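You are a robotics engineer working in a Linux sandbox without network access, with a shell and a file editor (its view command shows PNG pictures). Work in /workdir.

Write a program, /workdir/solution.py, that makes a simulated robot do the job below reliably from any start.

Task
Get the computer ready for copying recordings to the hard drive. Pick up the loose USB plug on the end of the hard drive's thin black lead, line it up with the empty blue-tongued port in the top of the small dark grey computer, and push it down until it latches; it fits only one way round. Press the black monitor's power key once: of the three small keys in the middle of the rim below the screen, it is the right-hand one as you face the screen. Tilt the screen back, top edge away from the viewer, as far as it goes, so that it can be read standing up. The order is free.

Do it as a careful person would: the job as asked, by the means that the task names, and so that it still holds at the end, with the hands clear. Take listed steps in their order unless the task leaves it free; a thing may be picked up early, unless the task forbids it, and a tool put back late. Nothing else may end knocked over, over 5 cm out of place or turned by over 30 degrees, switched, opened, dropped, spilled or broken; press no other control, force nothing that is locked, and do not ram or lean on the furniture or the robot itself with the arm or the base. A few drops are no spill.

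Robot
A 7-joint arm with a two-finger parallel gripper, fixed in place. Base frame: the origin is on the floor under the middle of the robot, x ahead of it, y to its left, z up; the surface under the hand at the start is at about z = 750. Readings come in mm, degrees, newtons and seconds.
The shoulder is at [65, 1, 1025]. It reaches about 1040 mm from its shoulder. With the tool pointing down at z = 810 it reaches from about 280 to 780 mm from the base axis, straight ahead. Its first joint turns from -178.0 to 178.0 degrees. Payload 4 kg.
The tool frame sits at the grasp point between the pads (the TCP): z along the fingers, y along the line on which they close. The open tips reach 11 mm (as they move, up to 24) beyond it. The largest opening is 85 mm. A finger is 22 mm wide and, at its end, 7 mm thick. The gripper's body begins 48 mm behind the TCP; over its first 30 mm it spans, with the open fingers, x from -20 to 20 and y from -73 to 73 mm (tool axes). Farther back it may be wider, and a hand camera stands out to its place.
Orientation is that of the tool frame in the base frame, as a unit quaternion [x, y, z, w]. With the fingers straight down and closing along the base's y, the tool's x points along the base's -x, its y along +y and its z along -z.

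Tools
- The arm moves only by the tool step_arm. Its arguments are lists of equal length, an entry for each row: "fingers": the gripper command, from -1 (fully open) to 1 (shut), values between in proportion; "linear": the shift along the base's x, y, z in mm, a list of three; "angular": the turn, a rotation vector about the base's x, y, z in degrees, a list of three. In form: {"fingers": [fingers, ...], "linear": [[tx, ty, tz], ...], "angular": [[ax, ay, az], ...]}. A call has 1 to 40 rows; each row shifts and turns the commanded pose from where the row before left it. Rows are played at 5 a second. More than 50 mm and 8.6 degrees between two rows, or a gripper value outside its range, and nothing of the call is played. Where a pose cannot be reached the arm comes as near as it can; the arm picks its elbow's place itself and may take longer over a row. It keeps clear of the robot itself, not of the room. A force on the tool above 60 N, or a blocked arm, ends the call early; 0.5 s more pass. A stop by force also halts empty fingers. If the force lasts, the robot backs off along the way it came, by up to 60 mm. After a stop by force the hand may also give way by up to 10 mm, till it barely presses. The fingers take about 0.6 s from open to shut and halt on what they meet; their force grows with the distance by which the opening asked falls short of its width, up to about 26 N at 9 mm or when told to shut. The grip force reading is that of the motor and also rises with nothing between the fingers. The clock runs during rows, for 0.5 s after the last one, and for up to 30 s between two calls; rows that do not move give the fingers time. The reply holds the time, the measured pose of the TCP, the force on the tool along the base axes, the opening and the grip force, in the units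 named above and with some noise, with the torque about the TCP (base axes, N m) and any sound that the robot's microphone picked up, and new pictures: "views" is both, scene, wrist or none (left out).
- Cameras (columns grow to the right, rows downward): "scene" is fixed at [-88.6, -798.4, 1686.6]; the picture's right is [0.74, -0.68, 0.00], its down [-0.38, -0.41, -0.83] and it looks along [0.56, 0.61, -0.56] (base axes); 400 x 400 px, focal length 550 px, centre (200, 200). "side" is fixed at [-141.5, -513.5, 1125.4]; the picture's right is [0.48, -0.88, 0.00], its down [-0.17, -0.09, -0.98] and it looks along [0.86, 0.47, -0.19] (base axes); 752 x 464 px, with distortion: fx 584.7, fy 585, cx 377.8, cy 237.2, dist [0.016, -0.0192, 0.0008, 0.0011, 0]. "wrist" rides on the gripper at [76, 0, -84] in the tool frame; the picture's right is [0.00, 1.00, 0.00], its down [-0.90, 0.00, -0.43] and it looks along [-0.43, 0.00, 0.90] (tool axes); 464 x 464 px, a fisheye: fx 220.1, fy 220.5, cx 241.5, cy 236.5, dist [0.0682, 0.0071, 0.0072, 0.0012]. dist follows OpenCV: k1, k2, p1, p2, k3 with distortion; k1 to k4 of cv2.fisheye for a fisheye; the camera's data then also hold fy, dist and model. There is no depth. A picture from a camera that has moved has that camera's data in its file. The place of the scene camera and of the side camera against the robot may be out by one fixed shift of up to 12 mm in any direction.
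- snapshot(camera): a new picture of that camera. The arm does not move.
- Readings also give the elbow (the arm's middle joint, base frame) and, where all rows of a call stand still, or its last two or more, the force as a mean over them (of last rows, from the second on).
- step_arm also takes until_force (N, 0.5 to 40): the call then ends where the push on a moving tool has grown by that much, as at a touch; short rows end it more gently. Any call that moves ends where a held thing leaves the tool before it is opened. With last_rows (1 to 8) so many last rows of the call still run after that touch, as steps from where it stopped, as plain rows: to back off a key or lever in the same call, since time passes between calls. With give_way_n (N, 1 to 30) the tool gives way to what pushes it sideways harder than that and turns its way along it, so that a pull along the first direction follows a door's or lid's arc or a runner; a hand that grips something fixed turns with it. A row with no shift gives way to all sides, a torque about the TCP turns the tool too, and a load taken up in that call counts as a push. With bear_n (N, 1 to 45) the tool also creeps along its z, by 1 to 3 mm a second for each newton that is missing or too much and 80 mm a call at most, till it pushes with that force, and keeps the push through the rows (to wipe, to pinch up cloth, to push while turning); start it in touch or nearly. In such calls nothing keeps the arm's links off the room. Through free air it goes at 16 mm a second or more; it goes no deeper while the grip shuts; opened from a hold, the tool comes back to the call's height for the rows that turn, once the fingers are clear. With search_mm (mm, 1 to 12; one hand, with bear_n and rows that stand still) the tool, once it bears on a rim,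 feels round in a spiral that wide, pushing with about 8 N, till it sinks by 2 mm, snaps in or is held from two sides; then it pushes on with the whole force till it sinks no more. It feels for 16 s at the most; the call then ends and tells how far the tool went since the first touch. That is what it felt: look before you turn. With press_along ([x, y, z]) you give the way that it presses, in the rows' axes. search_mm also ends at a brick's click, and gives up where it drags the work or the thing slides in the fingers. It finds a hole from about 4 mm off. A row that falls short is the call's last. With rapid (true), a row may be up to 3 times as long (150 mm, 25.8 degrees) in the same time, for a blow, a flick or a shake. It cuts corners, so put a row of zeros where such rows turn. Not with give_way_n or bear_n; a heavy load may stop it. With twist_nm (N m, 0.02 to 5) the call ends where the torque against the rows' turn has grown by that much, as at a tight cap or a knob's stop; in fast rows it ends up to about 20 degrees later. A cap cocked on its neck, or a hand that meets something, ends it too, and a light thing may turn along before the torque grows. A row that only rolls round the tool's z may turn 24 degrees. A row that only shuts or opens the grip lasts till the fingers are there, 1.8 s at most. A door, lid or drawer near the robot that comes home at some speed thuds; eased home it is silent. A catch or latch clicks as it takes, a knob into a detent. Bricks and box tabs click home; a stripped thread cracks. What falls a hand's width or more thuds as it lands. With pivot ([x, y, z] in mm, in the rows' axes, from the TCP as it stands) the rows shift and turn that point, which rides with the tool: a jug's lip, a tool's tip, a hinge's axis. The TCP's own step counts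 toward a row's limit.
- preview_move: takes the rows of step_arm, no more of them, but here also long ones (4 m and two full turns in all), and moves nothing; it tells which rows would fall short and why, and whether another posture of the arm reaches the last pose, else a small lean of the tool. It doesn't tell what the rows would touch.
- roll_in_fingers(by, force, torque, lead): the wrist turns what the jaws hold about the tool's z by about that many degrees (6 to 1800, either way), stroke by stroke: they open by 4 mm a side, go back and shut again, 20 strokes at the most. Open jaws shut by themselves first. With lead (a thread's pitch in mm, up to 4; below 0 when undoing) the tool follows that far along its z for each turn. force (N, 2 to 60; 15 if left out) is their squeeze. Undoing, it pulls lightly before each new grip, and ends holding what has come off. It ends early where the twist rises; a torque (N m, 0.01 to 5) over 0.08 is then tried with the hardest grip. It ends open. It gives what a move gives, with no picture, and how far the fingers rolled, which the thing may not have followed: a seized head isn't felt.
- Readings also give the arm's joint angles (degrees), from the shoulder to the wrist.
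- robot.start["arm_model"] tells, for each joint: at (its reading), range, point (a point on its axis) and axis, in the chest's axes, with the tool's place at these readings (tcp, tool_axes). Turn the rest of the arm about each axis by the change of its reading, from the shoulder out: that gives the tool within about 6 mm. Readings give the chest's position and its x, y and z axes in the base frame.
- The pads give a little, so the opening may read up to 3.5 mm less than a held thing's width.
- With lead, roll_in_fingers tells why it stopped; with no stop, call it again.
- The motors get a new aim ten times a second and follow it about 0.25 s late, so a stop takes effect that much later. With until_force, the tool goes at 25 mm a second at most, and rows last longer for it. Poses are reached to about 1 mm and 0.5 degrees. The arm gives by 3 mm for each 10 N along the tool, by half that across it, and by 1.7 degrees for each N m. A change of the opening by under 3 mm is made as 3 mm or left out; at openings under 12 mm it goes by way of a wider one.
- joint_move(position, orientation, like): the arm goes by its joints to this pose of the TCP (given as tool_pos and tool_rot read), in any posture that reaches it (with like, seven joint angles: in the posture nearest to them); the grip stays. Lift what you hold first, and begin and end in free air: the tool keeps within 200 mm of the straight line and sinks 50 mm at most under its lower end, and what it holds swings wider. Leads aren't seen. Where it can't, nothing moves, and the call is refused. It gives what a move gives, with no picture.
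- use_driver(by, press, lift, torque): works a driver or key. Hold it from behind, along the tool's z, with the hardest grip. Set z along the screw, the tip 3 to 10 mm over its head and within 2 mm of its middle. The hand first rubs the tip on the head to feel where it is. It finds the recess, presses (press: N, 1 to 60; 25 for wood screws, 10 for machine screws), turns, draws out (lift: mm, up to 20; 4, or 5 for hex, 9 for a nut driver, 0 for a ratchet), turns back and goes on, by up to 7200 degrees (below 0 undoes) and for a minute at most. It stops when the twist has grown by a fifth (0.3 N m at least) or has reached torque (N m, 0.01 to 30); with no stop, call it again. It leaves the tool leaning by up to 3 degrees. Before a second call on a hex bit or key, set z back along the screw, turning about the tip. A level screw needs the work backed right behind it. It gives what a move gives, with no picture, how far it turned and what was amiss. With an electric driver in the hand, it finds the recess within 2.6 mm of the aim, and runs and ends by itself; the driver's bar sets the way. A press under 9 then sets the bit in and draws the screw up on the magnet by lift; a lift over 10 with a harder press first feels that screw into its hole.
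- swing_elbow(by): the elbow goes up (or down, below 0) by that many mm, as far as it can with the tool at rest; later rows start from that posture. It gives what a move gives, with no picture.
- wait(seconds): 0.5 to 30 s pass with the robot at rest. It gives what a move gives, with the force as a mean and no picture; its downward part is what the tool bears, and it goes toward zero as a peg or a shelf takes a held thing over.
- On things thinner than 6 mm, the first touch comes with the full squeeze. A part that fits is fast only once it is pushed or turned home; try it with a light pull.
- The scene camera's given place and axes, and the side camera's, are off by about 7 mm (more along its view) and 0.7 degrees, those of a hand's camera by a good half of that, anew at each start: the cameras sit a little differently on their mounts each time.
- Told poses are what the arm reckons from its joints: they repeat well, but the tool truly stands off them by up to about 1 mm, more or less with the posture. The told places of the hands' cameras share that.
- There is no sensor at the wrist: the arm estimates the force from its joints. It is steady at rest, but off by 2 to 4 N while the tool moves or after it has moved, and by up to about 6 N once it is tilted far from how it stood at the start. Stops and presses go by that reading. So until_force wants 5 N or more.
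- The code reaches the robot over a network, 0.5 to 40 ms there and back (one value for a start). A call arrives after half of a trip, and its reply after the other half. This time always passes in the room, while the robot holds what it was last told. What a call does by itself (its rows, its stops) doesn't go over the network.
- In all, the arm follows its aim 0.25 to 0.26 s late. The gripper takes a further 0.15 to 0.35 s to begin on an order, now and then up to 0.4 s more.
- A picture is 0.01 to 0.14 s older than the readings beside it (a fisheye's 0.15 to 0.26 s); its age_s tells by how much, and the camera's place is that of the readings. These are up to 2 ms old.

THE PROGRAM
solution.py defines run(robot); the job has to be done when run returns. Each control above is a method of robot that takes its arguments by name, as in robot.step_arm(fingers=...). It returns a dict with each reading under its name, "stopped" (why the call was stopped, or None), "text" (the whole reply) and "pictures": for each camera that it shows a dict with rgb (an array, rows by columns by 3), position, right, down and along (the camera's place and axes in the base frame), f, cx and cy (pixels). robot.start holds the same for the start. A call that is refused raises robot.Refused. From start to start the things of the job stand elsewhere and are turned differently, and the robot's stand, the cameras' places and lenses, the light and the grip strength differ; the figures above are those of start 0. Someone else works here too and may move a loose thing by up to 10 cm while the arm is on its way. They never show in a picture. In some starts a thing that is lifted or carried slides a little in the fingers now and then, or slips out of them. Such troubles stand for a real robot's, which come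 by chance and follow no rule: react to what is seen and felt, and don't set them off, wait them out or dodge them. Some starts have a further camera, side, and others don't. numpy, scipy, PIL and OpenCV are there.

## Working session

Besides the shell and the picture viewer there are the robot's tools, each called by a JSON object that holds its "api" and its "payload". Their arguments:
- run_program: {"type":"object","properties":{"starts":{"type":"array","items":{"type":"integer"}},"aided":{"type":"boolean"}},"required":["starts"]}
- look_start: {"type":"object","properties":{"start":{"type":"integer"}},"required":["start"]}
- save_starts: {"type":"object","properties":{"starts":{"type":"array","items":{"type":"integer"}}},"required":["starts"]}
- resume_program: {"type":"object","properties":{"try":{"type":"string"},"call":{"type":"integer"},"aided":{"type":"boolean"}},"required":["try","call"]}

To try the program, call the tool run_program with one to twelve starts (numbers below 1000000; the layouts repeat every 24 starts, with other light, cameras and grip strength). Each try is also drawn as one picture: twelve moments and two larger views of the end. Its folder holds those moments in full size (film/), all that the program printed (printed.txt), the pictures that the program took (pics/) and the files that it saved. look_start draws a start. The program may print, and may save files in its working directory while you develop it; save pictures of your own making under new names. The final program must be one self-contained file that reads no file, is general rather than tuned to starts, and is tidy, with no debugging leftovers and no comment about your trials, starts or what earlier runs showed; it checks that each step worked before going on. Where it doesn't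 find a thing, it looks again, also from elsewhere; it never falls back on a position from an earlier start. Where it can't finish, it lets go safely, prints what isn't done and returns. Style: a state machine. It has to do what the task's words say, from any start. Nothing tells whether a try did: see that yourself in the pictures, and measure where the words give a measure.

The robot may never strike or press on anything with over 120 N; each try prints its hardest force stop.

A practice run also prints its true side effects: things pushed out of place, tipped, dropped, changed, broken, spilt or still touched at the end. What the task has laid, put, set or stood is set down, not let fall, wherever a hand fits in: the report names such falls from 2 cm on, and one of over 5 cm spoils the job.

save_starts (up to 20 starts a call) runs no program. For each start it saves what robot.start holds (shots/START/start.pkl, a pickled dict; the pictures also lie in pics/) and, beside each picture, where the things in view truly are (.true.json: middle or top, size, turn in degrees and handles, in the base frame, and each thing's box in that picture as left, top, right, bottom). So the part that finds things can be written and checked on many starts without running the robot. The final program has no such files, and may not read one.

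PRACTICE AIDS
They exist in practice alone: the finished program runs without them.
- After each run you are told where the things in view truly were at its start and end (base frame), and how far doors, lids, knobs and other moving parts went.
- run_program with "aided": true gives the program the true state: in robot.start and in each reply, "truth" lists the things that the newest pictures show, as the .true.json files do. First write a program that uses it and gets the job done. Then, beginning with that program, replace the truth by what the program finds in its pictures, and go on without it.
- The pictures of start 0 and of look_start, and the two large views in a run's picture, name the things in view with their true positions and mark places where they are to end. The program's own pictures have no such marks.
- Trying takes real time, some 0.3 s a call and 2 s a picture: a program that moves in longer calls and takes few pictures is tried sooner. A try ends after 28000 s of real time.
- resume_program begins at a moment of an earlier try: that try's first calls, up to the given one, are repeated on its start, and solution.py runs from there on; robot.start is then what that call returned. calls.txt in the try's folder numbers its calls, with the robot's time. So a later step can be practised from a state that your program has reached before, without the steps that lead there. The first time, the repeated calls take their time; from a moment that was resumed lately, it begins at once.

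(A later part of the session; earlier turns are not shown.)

View /workdir/view/a.png

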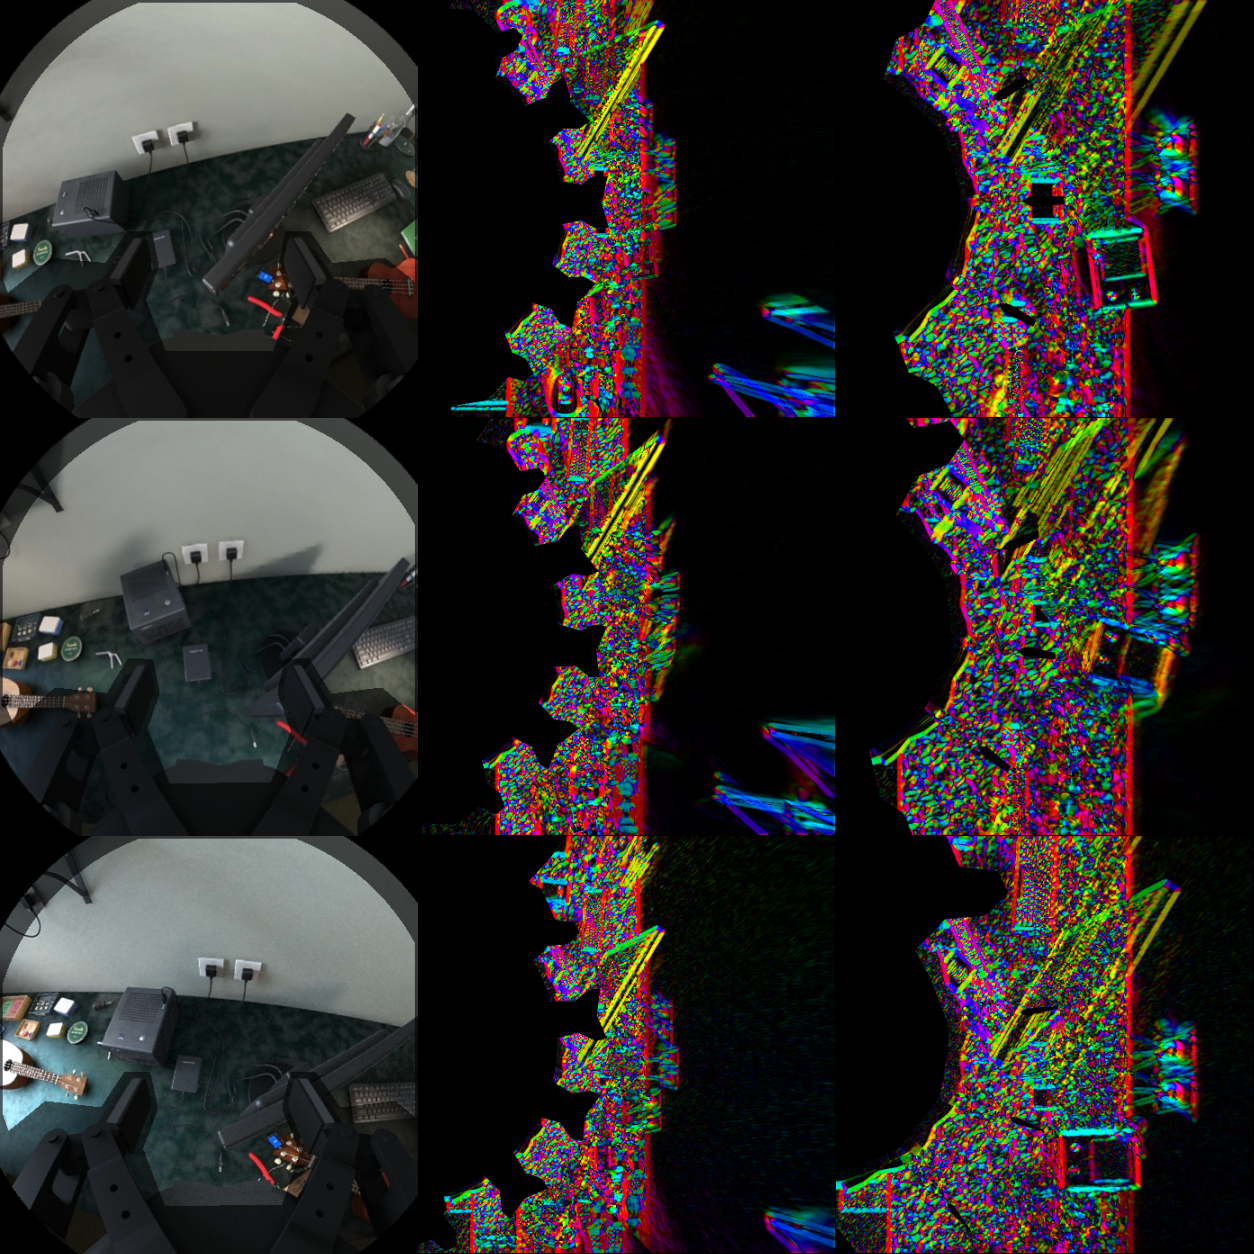

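```bash
cd /workdir && ls -la . src dev && cat src/10_base.py src/20_arm.py
```

```text
.:
total 48
drwxr-xr-x  9 agent agent 4096 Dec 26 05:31 .
drwxr-xr-x 22 root  root  4096 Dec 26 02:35 ..
drwxr-xr-x  3 agent agent 4096 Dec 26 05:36 dev
drwxr-xr-x  2 agent agent 4096 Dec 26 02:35 pics
drwxr-xr-x 62 agent agent 4096 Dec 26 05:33 runs
drwxr-xr-x 26 agent agent 4096 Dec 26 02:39 shots
-rw-r--r--  1 agent agent 2093 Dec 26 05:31 solution.py
drwxr-xr-x  2 agent agent 4096 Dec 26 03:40 src
drwxr-xr-x  3 agent agent 4096 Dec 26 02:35 start0
drwxr-xr-x  2 agent agent 4096 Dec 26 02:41 view

dev:
total 148
drwxr-xr-x 3 agent agent 4096 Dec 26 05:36 .
drwxr-xr-x 9 agent agent 4096 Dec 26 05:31 ..
drwxr-xr-x 2 agent agent 4096 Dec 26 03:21 __pycache__
-rw-r--r-- 1 agent agent 3451 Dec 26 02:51 cal.py
-rw-r--r-- 1 agent agent 1912 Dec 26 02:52 cal2.py
-rw-r--r-- 1 agent agent  872 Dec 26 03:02 cal3.pkl
-rw-r--r-- 1 agent agent 1966 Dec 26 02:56 cal3.py
-rw-r--r-- 1 agent agent  167 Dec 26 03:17 core.py
-rw-r--r-- 1 agent agent 3023 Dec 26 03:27 exp008.py
-rw-r--r-- 1 agent agent 3052 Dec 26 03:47 exp013.py
-rw-r--r-- 1 agent agent 2271 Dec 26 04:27 exp021.py
-rw-r--r-- 1 agent agent 3646 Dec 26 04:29 exp022.py
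-rw-r--r-- 1 agent agent 2093 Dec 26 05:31 exp033.py
-rw-r--r-- 1 agent agent 1302 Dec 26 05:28 fake.py
-rw-r--r-- 1 agent agent 2601 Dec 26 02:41 geo.py
-rw-r--r-- 1 agent agent 1783 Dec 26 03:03 grip.py
-rw-r--r-- 1 agent agent 3344 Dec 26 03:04 grip2.py
-rw-r--r-- 1 agent agent 2725 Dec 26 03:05 grip3.py
-rw-r--r-- 1 agent agent 2020 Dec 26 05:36 har.py
-rw-r--r-- 1 agent agent 1268 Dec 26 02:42 kin.py
-rw-r--r-- 1 agent agent  158 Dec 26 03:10 lg.sh
-rw-r--r-- 1 agent agent 1972 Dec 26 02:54 lib.py
-rw-r--r-- 1 agent agent  978 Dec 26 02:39 mont.py
-rw-r--r-- 1 agent agent  811 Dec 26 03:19 ov.py
-rw-r--r-- 1 agent agent  801 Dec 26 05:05 p1.py
-rw-r--r-- 1 agent agent  863 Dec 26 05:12 p2.py
-rw-r--r-- 1 agent agent  460 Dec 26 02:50 pm.py
-rw-r--r-- 1 agent agent 1020 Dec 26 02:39 summ.py
-rw-r--r-- 1 agent agent 1011 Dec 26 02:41 t1.py
-rw-r--r-- 1 agent agent  806 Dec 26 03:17 t2.py
-rw-r--r-- 1 agent agent  587 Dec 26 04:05 t3.py
-rw-r--r-- 1 agent agent  366 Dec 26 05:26 t4.py
-rw-r--r-- 1 agent agent  395 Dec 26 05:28 t5.py
-rw-r--r-- 1 agent agent  288 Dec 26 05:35 t6.py
-rw-r--r-- 1 agent agent  961 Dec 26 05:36 t7.py
-rw-r--r-- 1 agent agent  387 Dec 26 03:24 vm.py
-rw-r--r-- 1 agent agent 1441 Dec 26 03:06 wc.py

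src:
total 36
drwxr-xr-x 2 agent agent 4096 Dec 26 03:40 .
drwxr-xr-x 9 agent agent 4096 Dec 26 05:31 ..
-rw-r--r-- 1 agent agent 4209 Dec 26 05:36 10_base.py
-rw-r--r-- 1 agent agent 6094 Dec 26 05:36 20_arm.py
-rw-r--r-- 1 agent agent 5968 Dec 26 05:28 25_plan.py
-rw-r--r-- 1 agent agent 2872 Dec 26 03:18 40_plug.py
import contextlib
import itertools

import cv2
import numpy as np
from scipy import ndimage
from scipy.optimize import least_squares, minimize
from scipy.spatial.transform import Rotation

UP = np.array([0.0, 0.0, 1.0])
DESK = 750.0


# ---------------------------------------------------------------- geometry

def unit(v):
    v = np.asarray(v, float)
    return v / np.linalg.norm(v)


def level(v):
    """The horizontal part of a vector."""
    return np.asarray(v, float) * [1, 1, 0]


def heading(deg):
    return np.array([np.cos(np.radians(deg)), np.sin(np.radians(deg)), 0.0])


def azimuth(v):
    return np.degrees(np.arctan2(v[1], v[0]))


def turn(axis, deg):
    return Rotation.from_rotvec(unit(axis) * np.radians(deg)).as_matrix()


def frame(z, x):
    """Tool axes (as columns) with the fingers along z and the camera on the side x."""
    z = unit(z)
    x = unit(np.asarray(x, float) - z * np.dot(x, z))
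    return np.column_stack([x, np.cross(z, x), z])


def leaning(az, lean):
    """Tool axes that point down, raised by `lean` degrees toward `az`, with the camera on top."""
    return turn(heading(az - 90), lean) @ frame(-UP, heading(az))


def corners(*spans):
    return np.array(list(itertools.product(*spans)), float)


# ---------------------------------------------------------------- cameras

# Corner points (tool frame) of what the hand camera sees of an open finger, and of the palm.
FINGER_OUTLINES = [corners((-12, 12), (41, 53), (13, -28)),
                   np.vstack([corners((20,), (36, 76), (-26,)), corners((20,), (4, 90), (-80,))])]
PALM_OUTLINE = corners((22,), (-45, 45), (-66, -95))


class View:
    """A picture of the hand's fisheye, with the tool's pose and the camera's mount on the tool."""

    def __init__(self, picture, tcp, tool, mount):
        self.rgb = picture["rgb"]
        self.focal = np.array([picture["f"], picture["fy"]])
        self.centre = np.array([picture["cx"], picture["cy"]]) - 0.5
        self.dist = picture["dist"]
        self.tcp, self.tool = tcp, tool
        self.position, self.axes = tcp + tool @ mount[0], tool @ mount[1]

    def clear(self):
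        """1 where the picture shows the room, 0 on the lens's rim and on the open hand."""
        mask = np.zeros(self.rgb.shape[:2], np.float32)
        cv2.circle(mask, np.rint(self.centre).astype(int).tolist(), int(1.15 * self.focal[0]), 1, -1)
        for outline in [PALM_OUTLINE] + [o * [1, side, 1] for o in FINGER_OUTLINES for side in (-1, 1)]:
            hull = cv2.convexHull(np.rint(self.project(self.tcp + outline @ self.tool.T)).astype(np.int32))
            cv2.fillConvexPoly(mask, hull, 0)
        return cv2.erode(mask, np.ones((7, 7)), borderValue=0)

    def project(self, points):
        q = (np.asarray(points, float) - self.position) @ self.axes
        r = np.hypot(q[..., 0], q[..., 1]) + 1e-9
        a = np.arctan2(r, q[..., 2])
        k, s = self.dist, a * a
        bent = a * (1 + s * (k[0] + s * (k[1] + s * (k[2] + s * k[3]))))
        return self.centre + self.focal * q[..., :2] * (bent / r)[..., None]

    def ray(self, uv):
        """The direction in which a pixel looks."""
        m = (np.asarray(uv, float) - self.centre) / self.focal
        bent, k = np.hypot(*m) + 1e-9, self.dist
        a = bent
        for _ in range(8):
            s = a * a
            a = bent / (1 + s * (k[0] + s * (k[1] + s * (k[2] + s * k[3]))))
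        return self.axes @ np.r_[m / bent * np.sin(a), np.cos(a)]

    def sample(self, image, points):
        """The values of an image of this view at an array (rows, columns, 3) of points."""
        uv = self.project(points).astype(np.float32)
        return cv2.remap(image, uv[..., 0], uv[..., 1], cv2.INTER_LINEAR)

    def pixel_size(self, point):
        return np.linalg.norm(point - self.position) / self.focal[0]


def plane_grid(centre, half, step, ex=(1, 0, 0), ey=(0, 1, 0)):
    """Points of a square patch; columns run along ex and rows along ey."""
    n = int(round(half / step))
    s = np.arange(-n, n + 1) * step
    return centre + s[None, :, None] * np.asarray(ex) + s[:, None, None] * np.asarray(ey)


def blur(image, sigma):
    return cv2.GaussianBlur(image, (0, 0), sigma)


# ---------------------------------------------------------------- the arm and its camera

class Trouble(Exception):
    """A step did not work out as it should."""


# The hand camera's nominal mount, and four holes in the open fingers' links (tool frame).
MOUNT = np.array([76.0, 0.0, -84.0])
MOUNT_AXES = turn([0, 1, 0], -25.5) @ np.array([[0, -1, 0], [1, 0, 0], [0, 0, 1.0]])
LINK_HOLES = np.array([[18, -29.95, -54], [18, -24.2, -60.65], [18, 29.95, -54], [18, 24.2, -60.65]])


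def calibrate(picture):
    """The hand camera's true place and axes in the tool frame, from where it sees the holes."""
    def mounted(error):
        twist = Rotation.from_rotvec(np.radians(error[3:])).as_matrix()
        return View(picture, np.zeros(3), np.eye(3), (MOUNT + error[:3], MOUNT_AXES @ twist))

    grey = np.log(picture["rgb"].astype(np.float32).mean(2) + 8)
    dark = blur(grey, 4.5) - blur(grey, 1.8)
    across = np.arange(-14, 14.1, 0.7)
    shifts = corners(across, across, np.arange(-24, 24.1, 1.5)) @ MOUNT_AXES.T
    uv = mounted(np.zeros(6)).project(LINK_HOLES - shifts[:, None])
    depth = ndimage.map_coordinates(dark, [uv[..., 1], uv[..., 0]], order=1)
    seen = []
    for u, v in np.rint(uv[(np.minimum(depth, 0.15).sum(1) + depth.min(1)).argmax()]).astype(int):
        row, col = np.unravel_index(dark[v - 4:v + 5, u - 4:u + 5].argmax(), (9, 9))
        u, v = u + col - 4, v + row - 4
        seen.append([u + summit(dark[v, u - 1:u + 2]), v + summit(dark[v - 1:v + 2, u])])
    fit = least_squares(lambda e: np.r_[(mounted(e).project(LINK_HOLES) - seen).ravel() / 0.4,
                                        e[3:] / 0.25], np.zeros(6))
    camera = mounted(fit.x)
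    return camera.position, camera.axes


def summit(three):
    """Where the parabola through three neighbouring values peaks, counted from the middle one."""
    a, b, c = three
    return float(np.clip(0.5 * (a - c) / min(a - 2 * b + c, -1e-9), -1, 1))


class Arm:
    """Moves to absolute poses and keeps the latest readings."""

    def __init__(self, robot):
        self.robot, self.reply, self.fingers = robot, robot.start, -1.0
        self.mount = MOUNT, MOUNT_AXES
        self.planner = Planner(robot.start)
        self.aim = self.position, self.axes

    @property
    def position(self):
        return np.array(self.reply["tool_pos"], float)

    @property
    def axes(self):
        return Rotation.from_quat(self.reply["tool_rot"]).as_matrix()

    @property
    def joints(self):
        return np.array(self.reply["joint angles"], float)

    @property
    def opening(self):
        return self.reply["opening"]

    def rows(self, linear, angular, **options):
        self.reply = self.robot.step_arm(
            fingers=[self.fingers] * len(linear), linear=np.asarray(linear).tolist(),
            angular=np.asarray(angular).tolist(), **options)
        position, axes = self.aim
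        for spin in Rotation.from_rotvec(np.radians(angular)).as_matrix():
            axes = spin @ axes
        self.aim = position + np.sum(linear, 0), axes
        if self.reply["stopped"] or "bear_n" in options or np.linalg.norm(self.aim[0] - self.position) > 8:
            self.aim = self.position, self.axes
        return self.reply["stopped"]

    def hold(self, count, **options):
        return self.rows(np.zeros((count, 3)), np.zeros((count, 3)), **options)

    def move(self, position=None, axes=None, step=35.0, **options):
        """A straight move; returns why it was stopped, or None."""
        self.aim = (self.aim[0] + self.position) / 2, self.axes
        shift = np.zeros(3) if position is None else position - self.aim[0]
        spin = np.zeros(3) if axes is None else np.degrees(
            Rotation.from_matrix(axes @ self.aim[1].T).as_rotvec())
        count = int(max(np.linalg.norm(shift) / step, np.linalg.norm(spin) / 6)) + 1
        for done in range(0, count, 40):
            n = min(40, count - done)
            if self.rows([shift / count] * n, [spin / count] * n, **options):
                break
        return self.reply["stopped"]

    def go(self, position, axes=None, step=35.0):
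        """A move through free air that has to arrive."""
        for _ in range(3):
            if self.move(position, axes, step):
                raise Trouble(self.reply["stopped"])
            if np.linalg.norm(position - self.position) < 1.5:
                return
            self.aim = self.position, self.axes
        if np.linalg.norm(position - self.position) > 5:
            raise Trouble("a pose is out of reach")

    def follow(self, route, position, axes):
        """Goes by the joints along a list of postures, the last of which reaches the given pose."""
        stops = []
        for a, b in zip(route, route[1:]):
            stops += list(np.linspace(a, b, int(np.abs(b - a).max() / 60) + 2)[1:])
        for joints in stops:
            place, turned = (position, axes) if joints is stops[-1] else self.planner.forward(joints)[:2]
            self.reply = self.robot.joint_move(
                position=place.tolist(), like=joints.tolist(),
                orientation=Rotation.from_matrix(turned).as_quat().tolist())
            self.aim = self.position, self.axes
            if self.reply["stopped"]:
                raise Trouble(self.reply["stopped"])

    def travel(self, position, axes):
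        """Goes to a pose on a way that keeps clear of the known obstacles."""
        for goal in self.planner.postures(position, axes, self.joints):
            route = self.planner.route(self.joints, goal)
            if route:
                with contextlib.suppress(self.robot.Refused):
                    return self.follow(route, position, axes)
        raise Trouble("no free way to a pose")

    def grip(self, opening, count=5):
        self.fingers = 1 - 2 * opening / 85
        return self.hold(count)

    def picture(self):
        self.hold(3, views="wrist")
        return self.reply["pictures"]["wrist"]

    def look(self):
        picture = self.picture()
        return View(picture, self.position, self.axes, self.mount)
```

```bash
cd /workdir && cat src/25_plan.py src/40_plug.py dev/core.py dev/har.py dev/t7.py
```

```text
# ---------------------------------------------------------------- postures and clearance

# Balls (tool frame, radius) that cover the wrist, the gripper and the camera.
HAND_BALLS = np.array([[0, 0, -250, 50], [0, 0, -190, 48], [0, 0, -135, 46], [0, 0, -90, 42],
                       [60, 28, -160, 30], [60, -28, -160, 30], [80, 0, -90, 24], [-46, 0, -128, 26],
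                       [0, 42, -58, 24], [0, -42, -58, 24], [0, 20, -10, 16], [0, -20, -10, 16],
                       [0, 0, 12, 14]], float)


class Box:
    """An upright obstacle."""

    def __init__(self, centre, yaw, size):
        self.centre, self.half = np.asarray(centre, float), np.asarray(size) / 2
        self.axes = turn(UP, yaw)

    def distance(self, points):
        beyond = np.abs((points - self.centre) @ self.axes) - self.half
        return np.linalg.norm(np.maximum(beyond, 0), axis=-1)


class Planner:
    """Finds postures of the arm, and ways between them, that keep clear of the known obstacles."""

    def __init__(self, start):
        model, chest = start["arm_model"], np.array(start["chest position"])
        self.zero, self.limits = np.array(model["at"]), np.array(model["range"])
        self.pivots = np.array(model["point"]) + chest
        self.hinges = np.array([unit(a) for a in model["axis"]])
        self.tcp, self.tool = np.array(model["tcp"]) + chest, np.array(model["tool_axes"]).T
        self.obstacles = {}

    def forward(self, joints):
        """The TCP, the tool's axes, and a point on and the direction of each joint's axis."""
        turns = Rotation.from_rotvec(self.hinges * np.radians(joints - self.zero)[:, None]).as_matrix()
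        spin, shift, pivots, hinges = np.eye(3), np.zeros(3), [], []
        for pivot, hinge, local in zip(self.pivots, self.hinges, turns):
            pivots.append(spin @ pivot + shift)
            hinges.append(spin @ hinge)
            shift, spin = shift + spin @ (pivot - local @ pivot), spin @ local
        return spin @ self.tcp + shift, spin @ self.tool, np.array(pivots), np.array(hinges)

    def solve(self, position, axes, seed):
        """The posture near `seed`, with the same third joint, that reaches a pose; or None."""
        joints, free = np.array(seed, float), [0, 1, 3, 4, 5, 6]
        for _ in range(40):
            tcp, tool, pivots, hinges = self.forward(joints)
            error = np.r_[(position - tcp) / 300, cv2.Rodrigues(axes @ tool.T)[0].ravel()]
            if np.linalg.norm(error) < 2e-3:
                joints = (joints + 180) % 360 - 180
                return joints if self.slack(joints) > 0 else None
            jacobian = np.vstack([np.cross(hinges, tcp - pivots).T / 300, hinges.T])[:, free]
            change = jacobian.T @ np.linalg.solve(jacobian @ jacobian.T + 1e-3 * np.eye(6), error)
            joints[free] += np.degrees(change) * min(1, 0.5 / np.abs(change).max())
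        return None

    def slack(self, joints):
        """Degrees left to the nearest joint limit; a straight elbow, or one swung far back, counts as one."""
        return min((joints - self.limits[:, 0]).min(), (self.limits[:, 1] - joints).min(),
                   joints[3] - 12, joints[1] + 30)

    def clearance(self, joints):
        tcp, tool, pivots, _ = self.forward(joints)
        links = np.vstack([np.linspace(pivots[1], pivots[3], 7)[3:], np.linspace(pivots[3], pivots[5], 6)])
        centres = np.vstack([links, tcp + HAND_BALLS[:, :3] @ tool.T])
        radii = np.r_[np.full(len(links), 55.0), HAND_BALLS[:, 3]]
        gaps = [(box.distance(centres) - radii).min() for box in self.obstacles.values()]
        return min(gaps + [(centres[:, 2] - radii - DESK).min()])

    def postures(self, position, axes, near, least=0.0):
        """Postures for a pose, the roomiest and nearest to `near` first."""
        found = []
        swing = azimuth(position - 310 * axes[:, 2] - self.pivots[1])
        for third, bend in itertools.product((0, -20, 20, -45, 45), (60, -40)):
            joints = self.solve(position, axes, [swing + third / 2, 35, third, 100, 0, bend, 0])
            if joints is None or any(np.abs(joints - other).max() < 3 for _, other in found):
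                continue
            if self.clearance(joints) > least:
                cost = (abs(third) + 0.1 * np.abs(joints - near).sum() + 2 * max(20 - abs(joints[5]), 0)
                        + max(abs(joints[4]) - 80, 0)
                        + 4 * max(25 - self.slack(joints), 0) + 2 * max(40 - self.clearance(joints), 0))
                found.append((cost, joints))
        return [joints for _, joints in sorted(found, key=lambda f: f[0])]

    def is_free(self, a, b):
        count = int(np.abs(b - a).max() / 4) + 2
        least = min(self.clearance(a), self.clearance(b), 25) - 5
        return all(self.clearance(joints) >= least for joints in np.linspace(a, b, count))

    def detours(self, joints):
        """Ways out of a posture: none, straight back, up, and up to high above the table."""
        tcp, tool = self.forward(joints)[:2]
        back = self.solve(tcp - 90 * tool[:, 2] + 30 * UP, tool, joints)
        raised = self.solve(tcp + 150 * UP - 60 * unit(level(tcp)), tool, joints)
        high = np.array([joints[0], -8, 0, 78, 0, 85, 0])
        ways = [[], [back], [raised], [high], [back, high], [raised, high]]
        return [way for way in ways if all(via is not None for via in way)
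                and all(self.is_free(a, b) for a, b in zip([joints] + way, way))]

    def route(self, a, b):
        """The shortest free list of postures from a to b that was found; or None."""
        if self.is_free(a, b):
            return [a, b]
        pairs = [([a] + out, into[::-1] + [b]) for out in self.detours(a) for into in self.detours(b)]
        for first, second in sorted(pairs, key=lambda p: np.abs(np.diff(p[0] + p[1], axis=0)).sum()):
            if self.is_free(first[-1], second[0]):
                return first + second
        return None


# ---------------------------------------------------------------- finding the plug

PLUG_MIDDLE = 22.0          # from the tip to the middle of the body


def plug_top(on_edge):
    return DESK + (15.0 if on_edge else 8.0)


def tones(view):
    """Log brightness, and how much redder than green, of each pixel."""
    rgb = np.log(view.rgb.astype(np.float32) + 12)
    return np.dstack([rgb.mean(2), blur(rgb[..., 0] - rgb[..., 1], 0.7)])


def plug_match(view, image, centre, half, step, yaw, on_edge, parts=False):
    """For each place of a patch turned to `yaw`: how clearly a plug's outline shows there."""
    body, shell = (4.0, 2.4) if on_edge else (7.5, 6.0)
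    margin = int(40 / step)
    grid = plane_grid(centre, half + margin * step, step, heading(yaw), heading(yaw + 90))
    grain = view.pixel_size(centre)
    patch = blur(view.sample(image, grid), max(0.5 * grain / step, 0.6))
    across, along = (g * max(grain, 1.0) / step for g in np.gradient(patch, axis=(0, 1)))
    size = len(grid) - 2 * margin

    def mean(values, length, width, s, w):
        box = cv2.blur(values, (int(length / step) // 2 * 2 + 1, int(width / step) // 2 * 2 + 1))
        shift = np.float32([[1, 0, -margin - (s + PLUG_MIDDLE) / step], [0, 1, -margin - w / step]])
        return cv2.warpAffine(box, shift, (size, size))

    def grey_edge(inward):
        return np.hypot(inward[..., 0], 3 * np.maximum(inward[..., 1], 0))

    def bright_edge(inward):
        return np.maximum(inward[..., 0], -0.3 * inward[..., 0])

    edges = [bright_edge(-mean(along, 0, 2 * shell - 1, 0, 0)),
             bright_edge(mean(along, 0, 2 * shell - 1, -12, 0)),
             grey_edge(mean(along, 0, 2 * body - 1, -33, 0))]
    for side in (-1, 1):
        edges += [grey_edge(-side * mean(across, 18, 0, -22.5, side * body)),
                  bright_edge(-side * mean(across, 9, 0, -6, side * shell)),
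                  grey_edge(-side * mean(across, 9, 0, -39, side * 2.5))]
    rough = np.hypot(across[..., 0], along[..., 0])
    around = [mean(rough, 8, 20, 9, 0)] + [mean(rough, 36, 5, -18, s * (body + 11)) for s in (-1, 1)]
    if parts: return np.array(edges+around)
    return np.mean(np.log(np.array(edges) + 0.01), 0) - np.log(np.mean(around, 0) + 0.02)


def best_plug(views, centre, half, step, yaws, on_edge):
    """The best match over several views: its score, the middle of the plug's top and its yaw."""
    centre = level(centre) + plug_top(on_edge) * UP
    images = [tones(v) for v in views]
    score = np.array([np.mean([plug_match(v, i, centre, half, step, yaw, on_edge)
                               for v, i in zip(views, images)], 0) for yaw in yaws])
    k, row, col = np.unravel_index(score.argmax(), score.shape)
    grid = plane_grid(centre, half, step, heading(yaws[k]), heading(yaws[k] + 90))
    return score[k, row, col], grid[row, col], yaws[k]
"""Loads the pieces in src/ as one namespace (dev only)."""
import glob as _g
for _f in sorted(_g.glob('/workdir/src/*.py')): exec(compile(open(_f).read(),_f,'exec'))
"""Dev harness: logs every call, records views."""
import sys,pickle,os; sys.path.insert(0,'/workdir/dev')
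import numpy as np
SKIP=('time','tool_pos','tool_rot','contact_force','ft_torque','opening','finger_force','joint angles','elbow','chest position','chest axes',"joints allow a turn about the tool's z of",'mean force')
def LOG(*a):
    with open('log.txt','a') as f: print(*a,file=f)
class Spy:
    def __init__(s,r): s.r=r; s.start=r.start; s.Refused=r.Refused; s.n=0; s.last=r.start; s.T={t['name']:t for t in r.start.get('truth',[])}
    def __getattr__(s,k):
        f=getattr(s.r,k)
        def g(**a):
            l=f(**a)
            if k=='preview_move': return l
            s.n+=1
            for t in l.get('truth',[]): s.T[t['name']]=t
            if 'tool_pos' in l:
                s.last=l
                ex=[x for x in l['text'].split('\n') if x.split(':')[0] not in SKIP and 'picture' not in x]
                LOG(s.n,k[:5],l['time'],l['tool_pos'],'F',l['contact_force'],'o',l['opening'],l['finger_force'],'q',[round(x) for x in l['joint angles']],l['stopped'] or '',ex or '','PIC' if l.get('pictures') else '')
            return l
        return g
def keep(v,tag,spy=None):
    with open('views.pkl','ab') as f: pickle.dump((tag,v.rgb,v.focal,v.centre,v.dist,v.position,v.axes,dict(spy.T) if spy else {}),f)
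    return v
def views(run):
    import core; out=[]
    with open(f'/workdir/runs/{run}/views.pkl','rb') as f:
        while True:
            try: t=pickle.load(f)
            except EOFError: return out
            v=core.View.__new__(core.View); v.tag,v.rgb,v.focal,v.centre,v.dist,v.position,v.axes,v.T=t; out.append(v)
            if os.path.exists(f'/workdir/runs/{run}/mount.pkl'):
                m=pickle.load(open(f'/workdir/runs/{run}/mount.pkl','rb')); v.tool=v.axes@m[1].T; v.tcp=v.position-v.tool@m[0]; v.mount=m

DATA=[f'033_start{s}' for s in (96,100,101,105,108,113,114,116,118,143)]
def truth_of(run):
    import geo; return geo.truth(int(run.split('start')[1])%24)
import sys; sys.path.insert(0,'/workdir/dev')
from har import *; from core import *; from mont import *
def field(vs,centre,half,step):
    g=plane_grid(centre,half,step); Z=0; N=0
    for v in vs:
        rgb=np.log(v.rgb.astype(np.float32)+12); im=np.dstack([rgb.mean(2),2*(rgb[...,0]-rgb[...,1])])
        p=blur(v.sample(blur(im,.8),g),.7); m=v.sample(v.clear(),g)
        gy,gx=np.gradient(p,axis=(0,1)); z=((gx+1j*gy)**2).sum(2); Z=Z+m*z/(np.abs(z)+.03**2); N=N+m
    return Z/(N+.7)
ims=[]
for run in DATA[0],DATA[5],DATA[6]:
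    vs=[v for v in views(run) if v.tag.startswith('survey')]
    ims.append((vs[2].rgb[...,::-1]*(.4+.6*vs[2].clear()[...,None])).astype(np.uint8))
    for z in 1115,880:
        Z=field(vs,np.array([650,0,z]),600,2.6)
        hsv=np.dstack([(np.angle(Z)%(2*np.pi))*90/np.pi,np.full(Z.shape,255),np.clip(np.abs(Z)*400,0,255)]).astype(np.uint8)
        ims.append(cv2.cvtColor(hsv,cv2.COLOR_HSV2BGR))
mont(ims,3,'view/a.png',.9)
```

```bash
cd /workdir && cat dev/exp033.py dev/fake.py dev/t5.py dev/vm.py
```

```text
import sys; sys.path.insert(0,'/workdir/dev')
from har import *
from core import *
DOWN=[0,0,-1]
def run(robot):
    try: body(robot)
    except Exception as e: LOG('FAILED',repr(e))
def body(robot,T=None):
    fake=T is not None
    if not fake: robot=Spy(robot); T=robot.T
    a=Arm(robot)
    def look(tag): return None if fake else keep(a.look(),tag,robot)
    p=a.position; p[2]=1240; a.move(p)
    if not fake:
        pic=a.picture(); a.mount=calibrate(pic); pickle.dump(a.mount,open('mount.pkl','wb')); pickle.dump(robot.start,open('start.pkl','wb'))
        keep(View(pic,a.position+a.axes@a.mount[0],a.axes@a.mount[1]),'cal',robot)
    sc=robot.start['pictures']['scene']; p,d=np.array(sc['position']),np.array(sc['along']); A=azimuth(p+d*(850-p[2])/d[2])
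    for off in (45,15,-15,-45):
        a.travel(540*heading(A+off)+1240*UP,leaning(A+off,50)); look(f'survey{off}')
    ms=T['monitor screen']; na=azimuth(np.cross(UP,ms['axis'])); n=heading(na); mc=np.array(ms['centre']); cc=T['small computer']; c=np.array(cc['centre'])
    a.planner.obstacles={'m':Box(mc+12*n-30*UP,na,[40,446,366]),'c':Box(c,cc['yaw'],[170,220,130])}
    key=level(mc)-4*n+21*heading(na-90)+820*UP; R=leaning(na,60); E=np.array([11,0,24.5])
    for off in (0,-20,-40):
        d=heading(na+off); R=leaning(na+off,60)
        ps=a.planner.postures(key-200*d+170*UP,R,a.joints)
        if ps and a.planner.slack(ps[0])>12: break
    a.travel(key-200*d+170*UP,R); look('front')
    a.go(key-70*d+30*UP-R@E,R); look('keys'); a.go(key-200*d+170*UP,R)
    B=(azimuth(mc)+azimuth(c))/2
    for rad,off in ((430,-30),(430,0),(430,30),(600,20)):
        try: a.travel(rad*heading(B+off)+930*UP,leaning(B+off,10)); look(f'scan{rad}_{off}')
        except Trouble as e: print('SKIP',rad,off,e) if fake else LOG('SKIP',rad,off,e)
    ex=heading(cc['yaw']); ey=heading(cc['yaw']+90); port=c+65*UP-25*ex-69.5*ey; h=max([-ex,ey],key=lambda v:v@port)
    d=unit(level(c)); a.travel(c+215*UP-120*d,leaning(azimuth(d),55)); look('top')
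    Rv=leaning(azimuth(h),60); a.travel(port+45*UP-20*h,Rv); look('port')
    return A
"""A kinematic stand-in for the robot: plays moves on the planner's model (no physics, no pictures)."""
import sys; sys.path.insert(0,'/workdir/dev')
from core import *
class Fake:
    class Refused(Exception): pass
    def __init__(s,start,talk=False):
        s.start=start; s.P=Planner(start); s.q=np.array(start['joint angles'],float); s.p=np.array(start['tool_pos'],float); s.R=Rotation.from_quat(start['tool_rot']).as_matrix(); s.talk=talk; s.trace=[]; s.n=0
    def rep(s,k):
        s.n+=1
        if s.talk: print(k,s.p.round(),s.q.round())
        return {'tool_pos':s.p.tolist(),'tool_rot':Rotation.from_matrix(s.R).as_quat().tolist(),'joint angles':s.q.tolist(),'opening':85,'stopped':None,'pictures':s.start['pictures'],'text':'','contact_force':[0,0,0]}
    def joint_move(s,position,orientation,like):
        s.p=np.array(position); s.R=Rotation.from_quat(orientation).as_matrix(); s.q=np.array(like); s.trace.append(s.q); return s.rep('J')
    def step_arm(s,fingers,linear,angular,**o):
        for l,a in zip(linear,angular):
            s.p=s.p+l; s.R=Rotation.from_rotvec(np.radians(a)).as_matrix()@s.R
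            q=s.P.solve(s.p,s.R,s.q)
            if q is None: print('   !! no IK',s.p.round(),s.q.round()); break
            s.q=q; s.trace.append(q)
        return s.rep('S')
import sys,time; sys.path.insert(0,'/workdir/dev'); sys.path.insert(0,'/workdir')
from fake import *; import geo, solution
for s in range(24):
    f=Fake(geo.start(s)); t=time.time()
    try: A=solution.body(f,geo.truth(s)); tr=np.array(f.trace); print(s,'ok',round(A),f.n,'minq2',tr[:,1].min().round(),round(time.time()-t,1),end=' | ')
    except Trouble as e: print(s,'TROUBLE',e,f.p.round())
import sys; sys.path.insert(0,'/workdir/dev')
from har import *; from mont import *
# vm.py run first last cols scale [crop x0 x1 y0 y1]
vs=views(sys.argv[1])[int(sys.argv[2]):int(sys.argv[3])]
c=[int(x) for x in sys.argv[6:10]] or [0,464,0,464]
mont([gamma(v.rgb[c[2]:c[3],c[0]:c[1],::-1],.65) for v in vs],int(sys.argv[4]),'/workdir/view/a.png',float(sys.argv[5]),[v.tag for v in vs])
```

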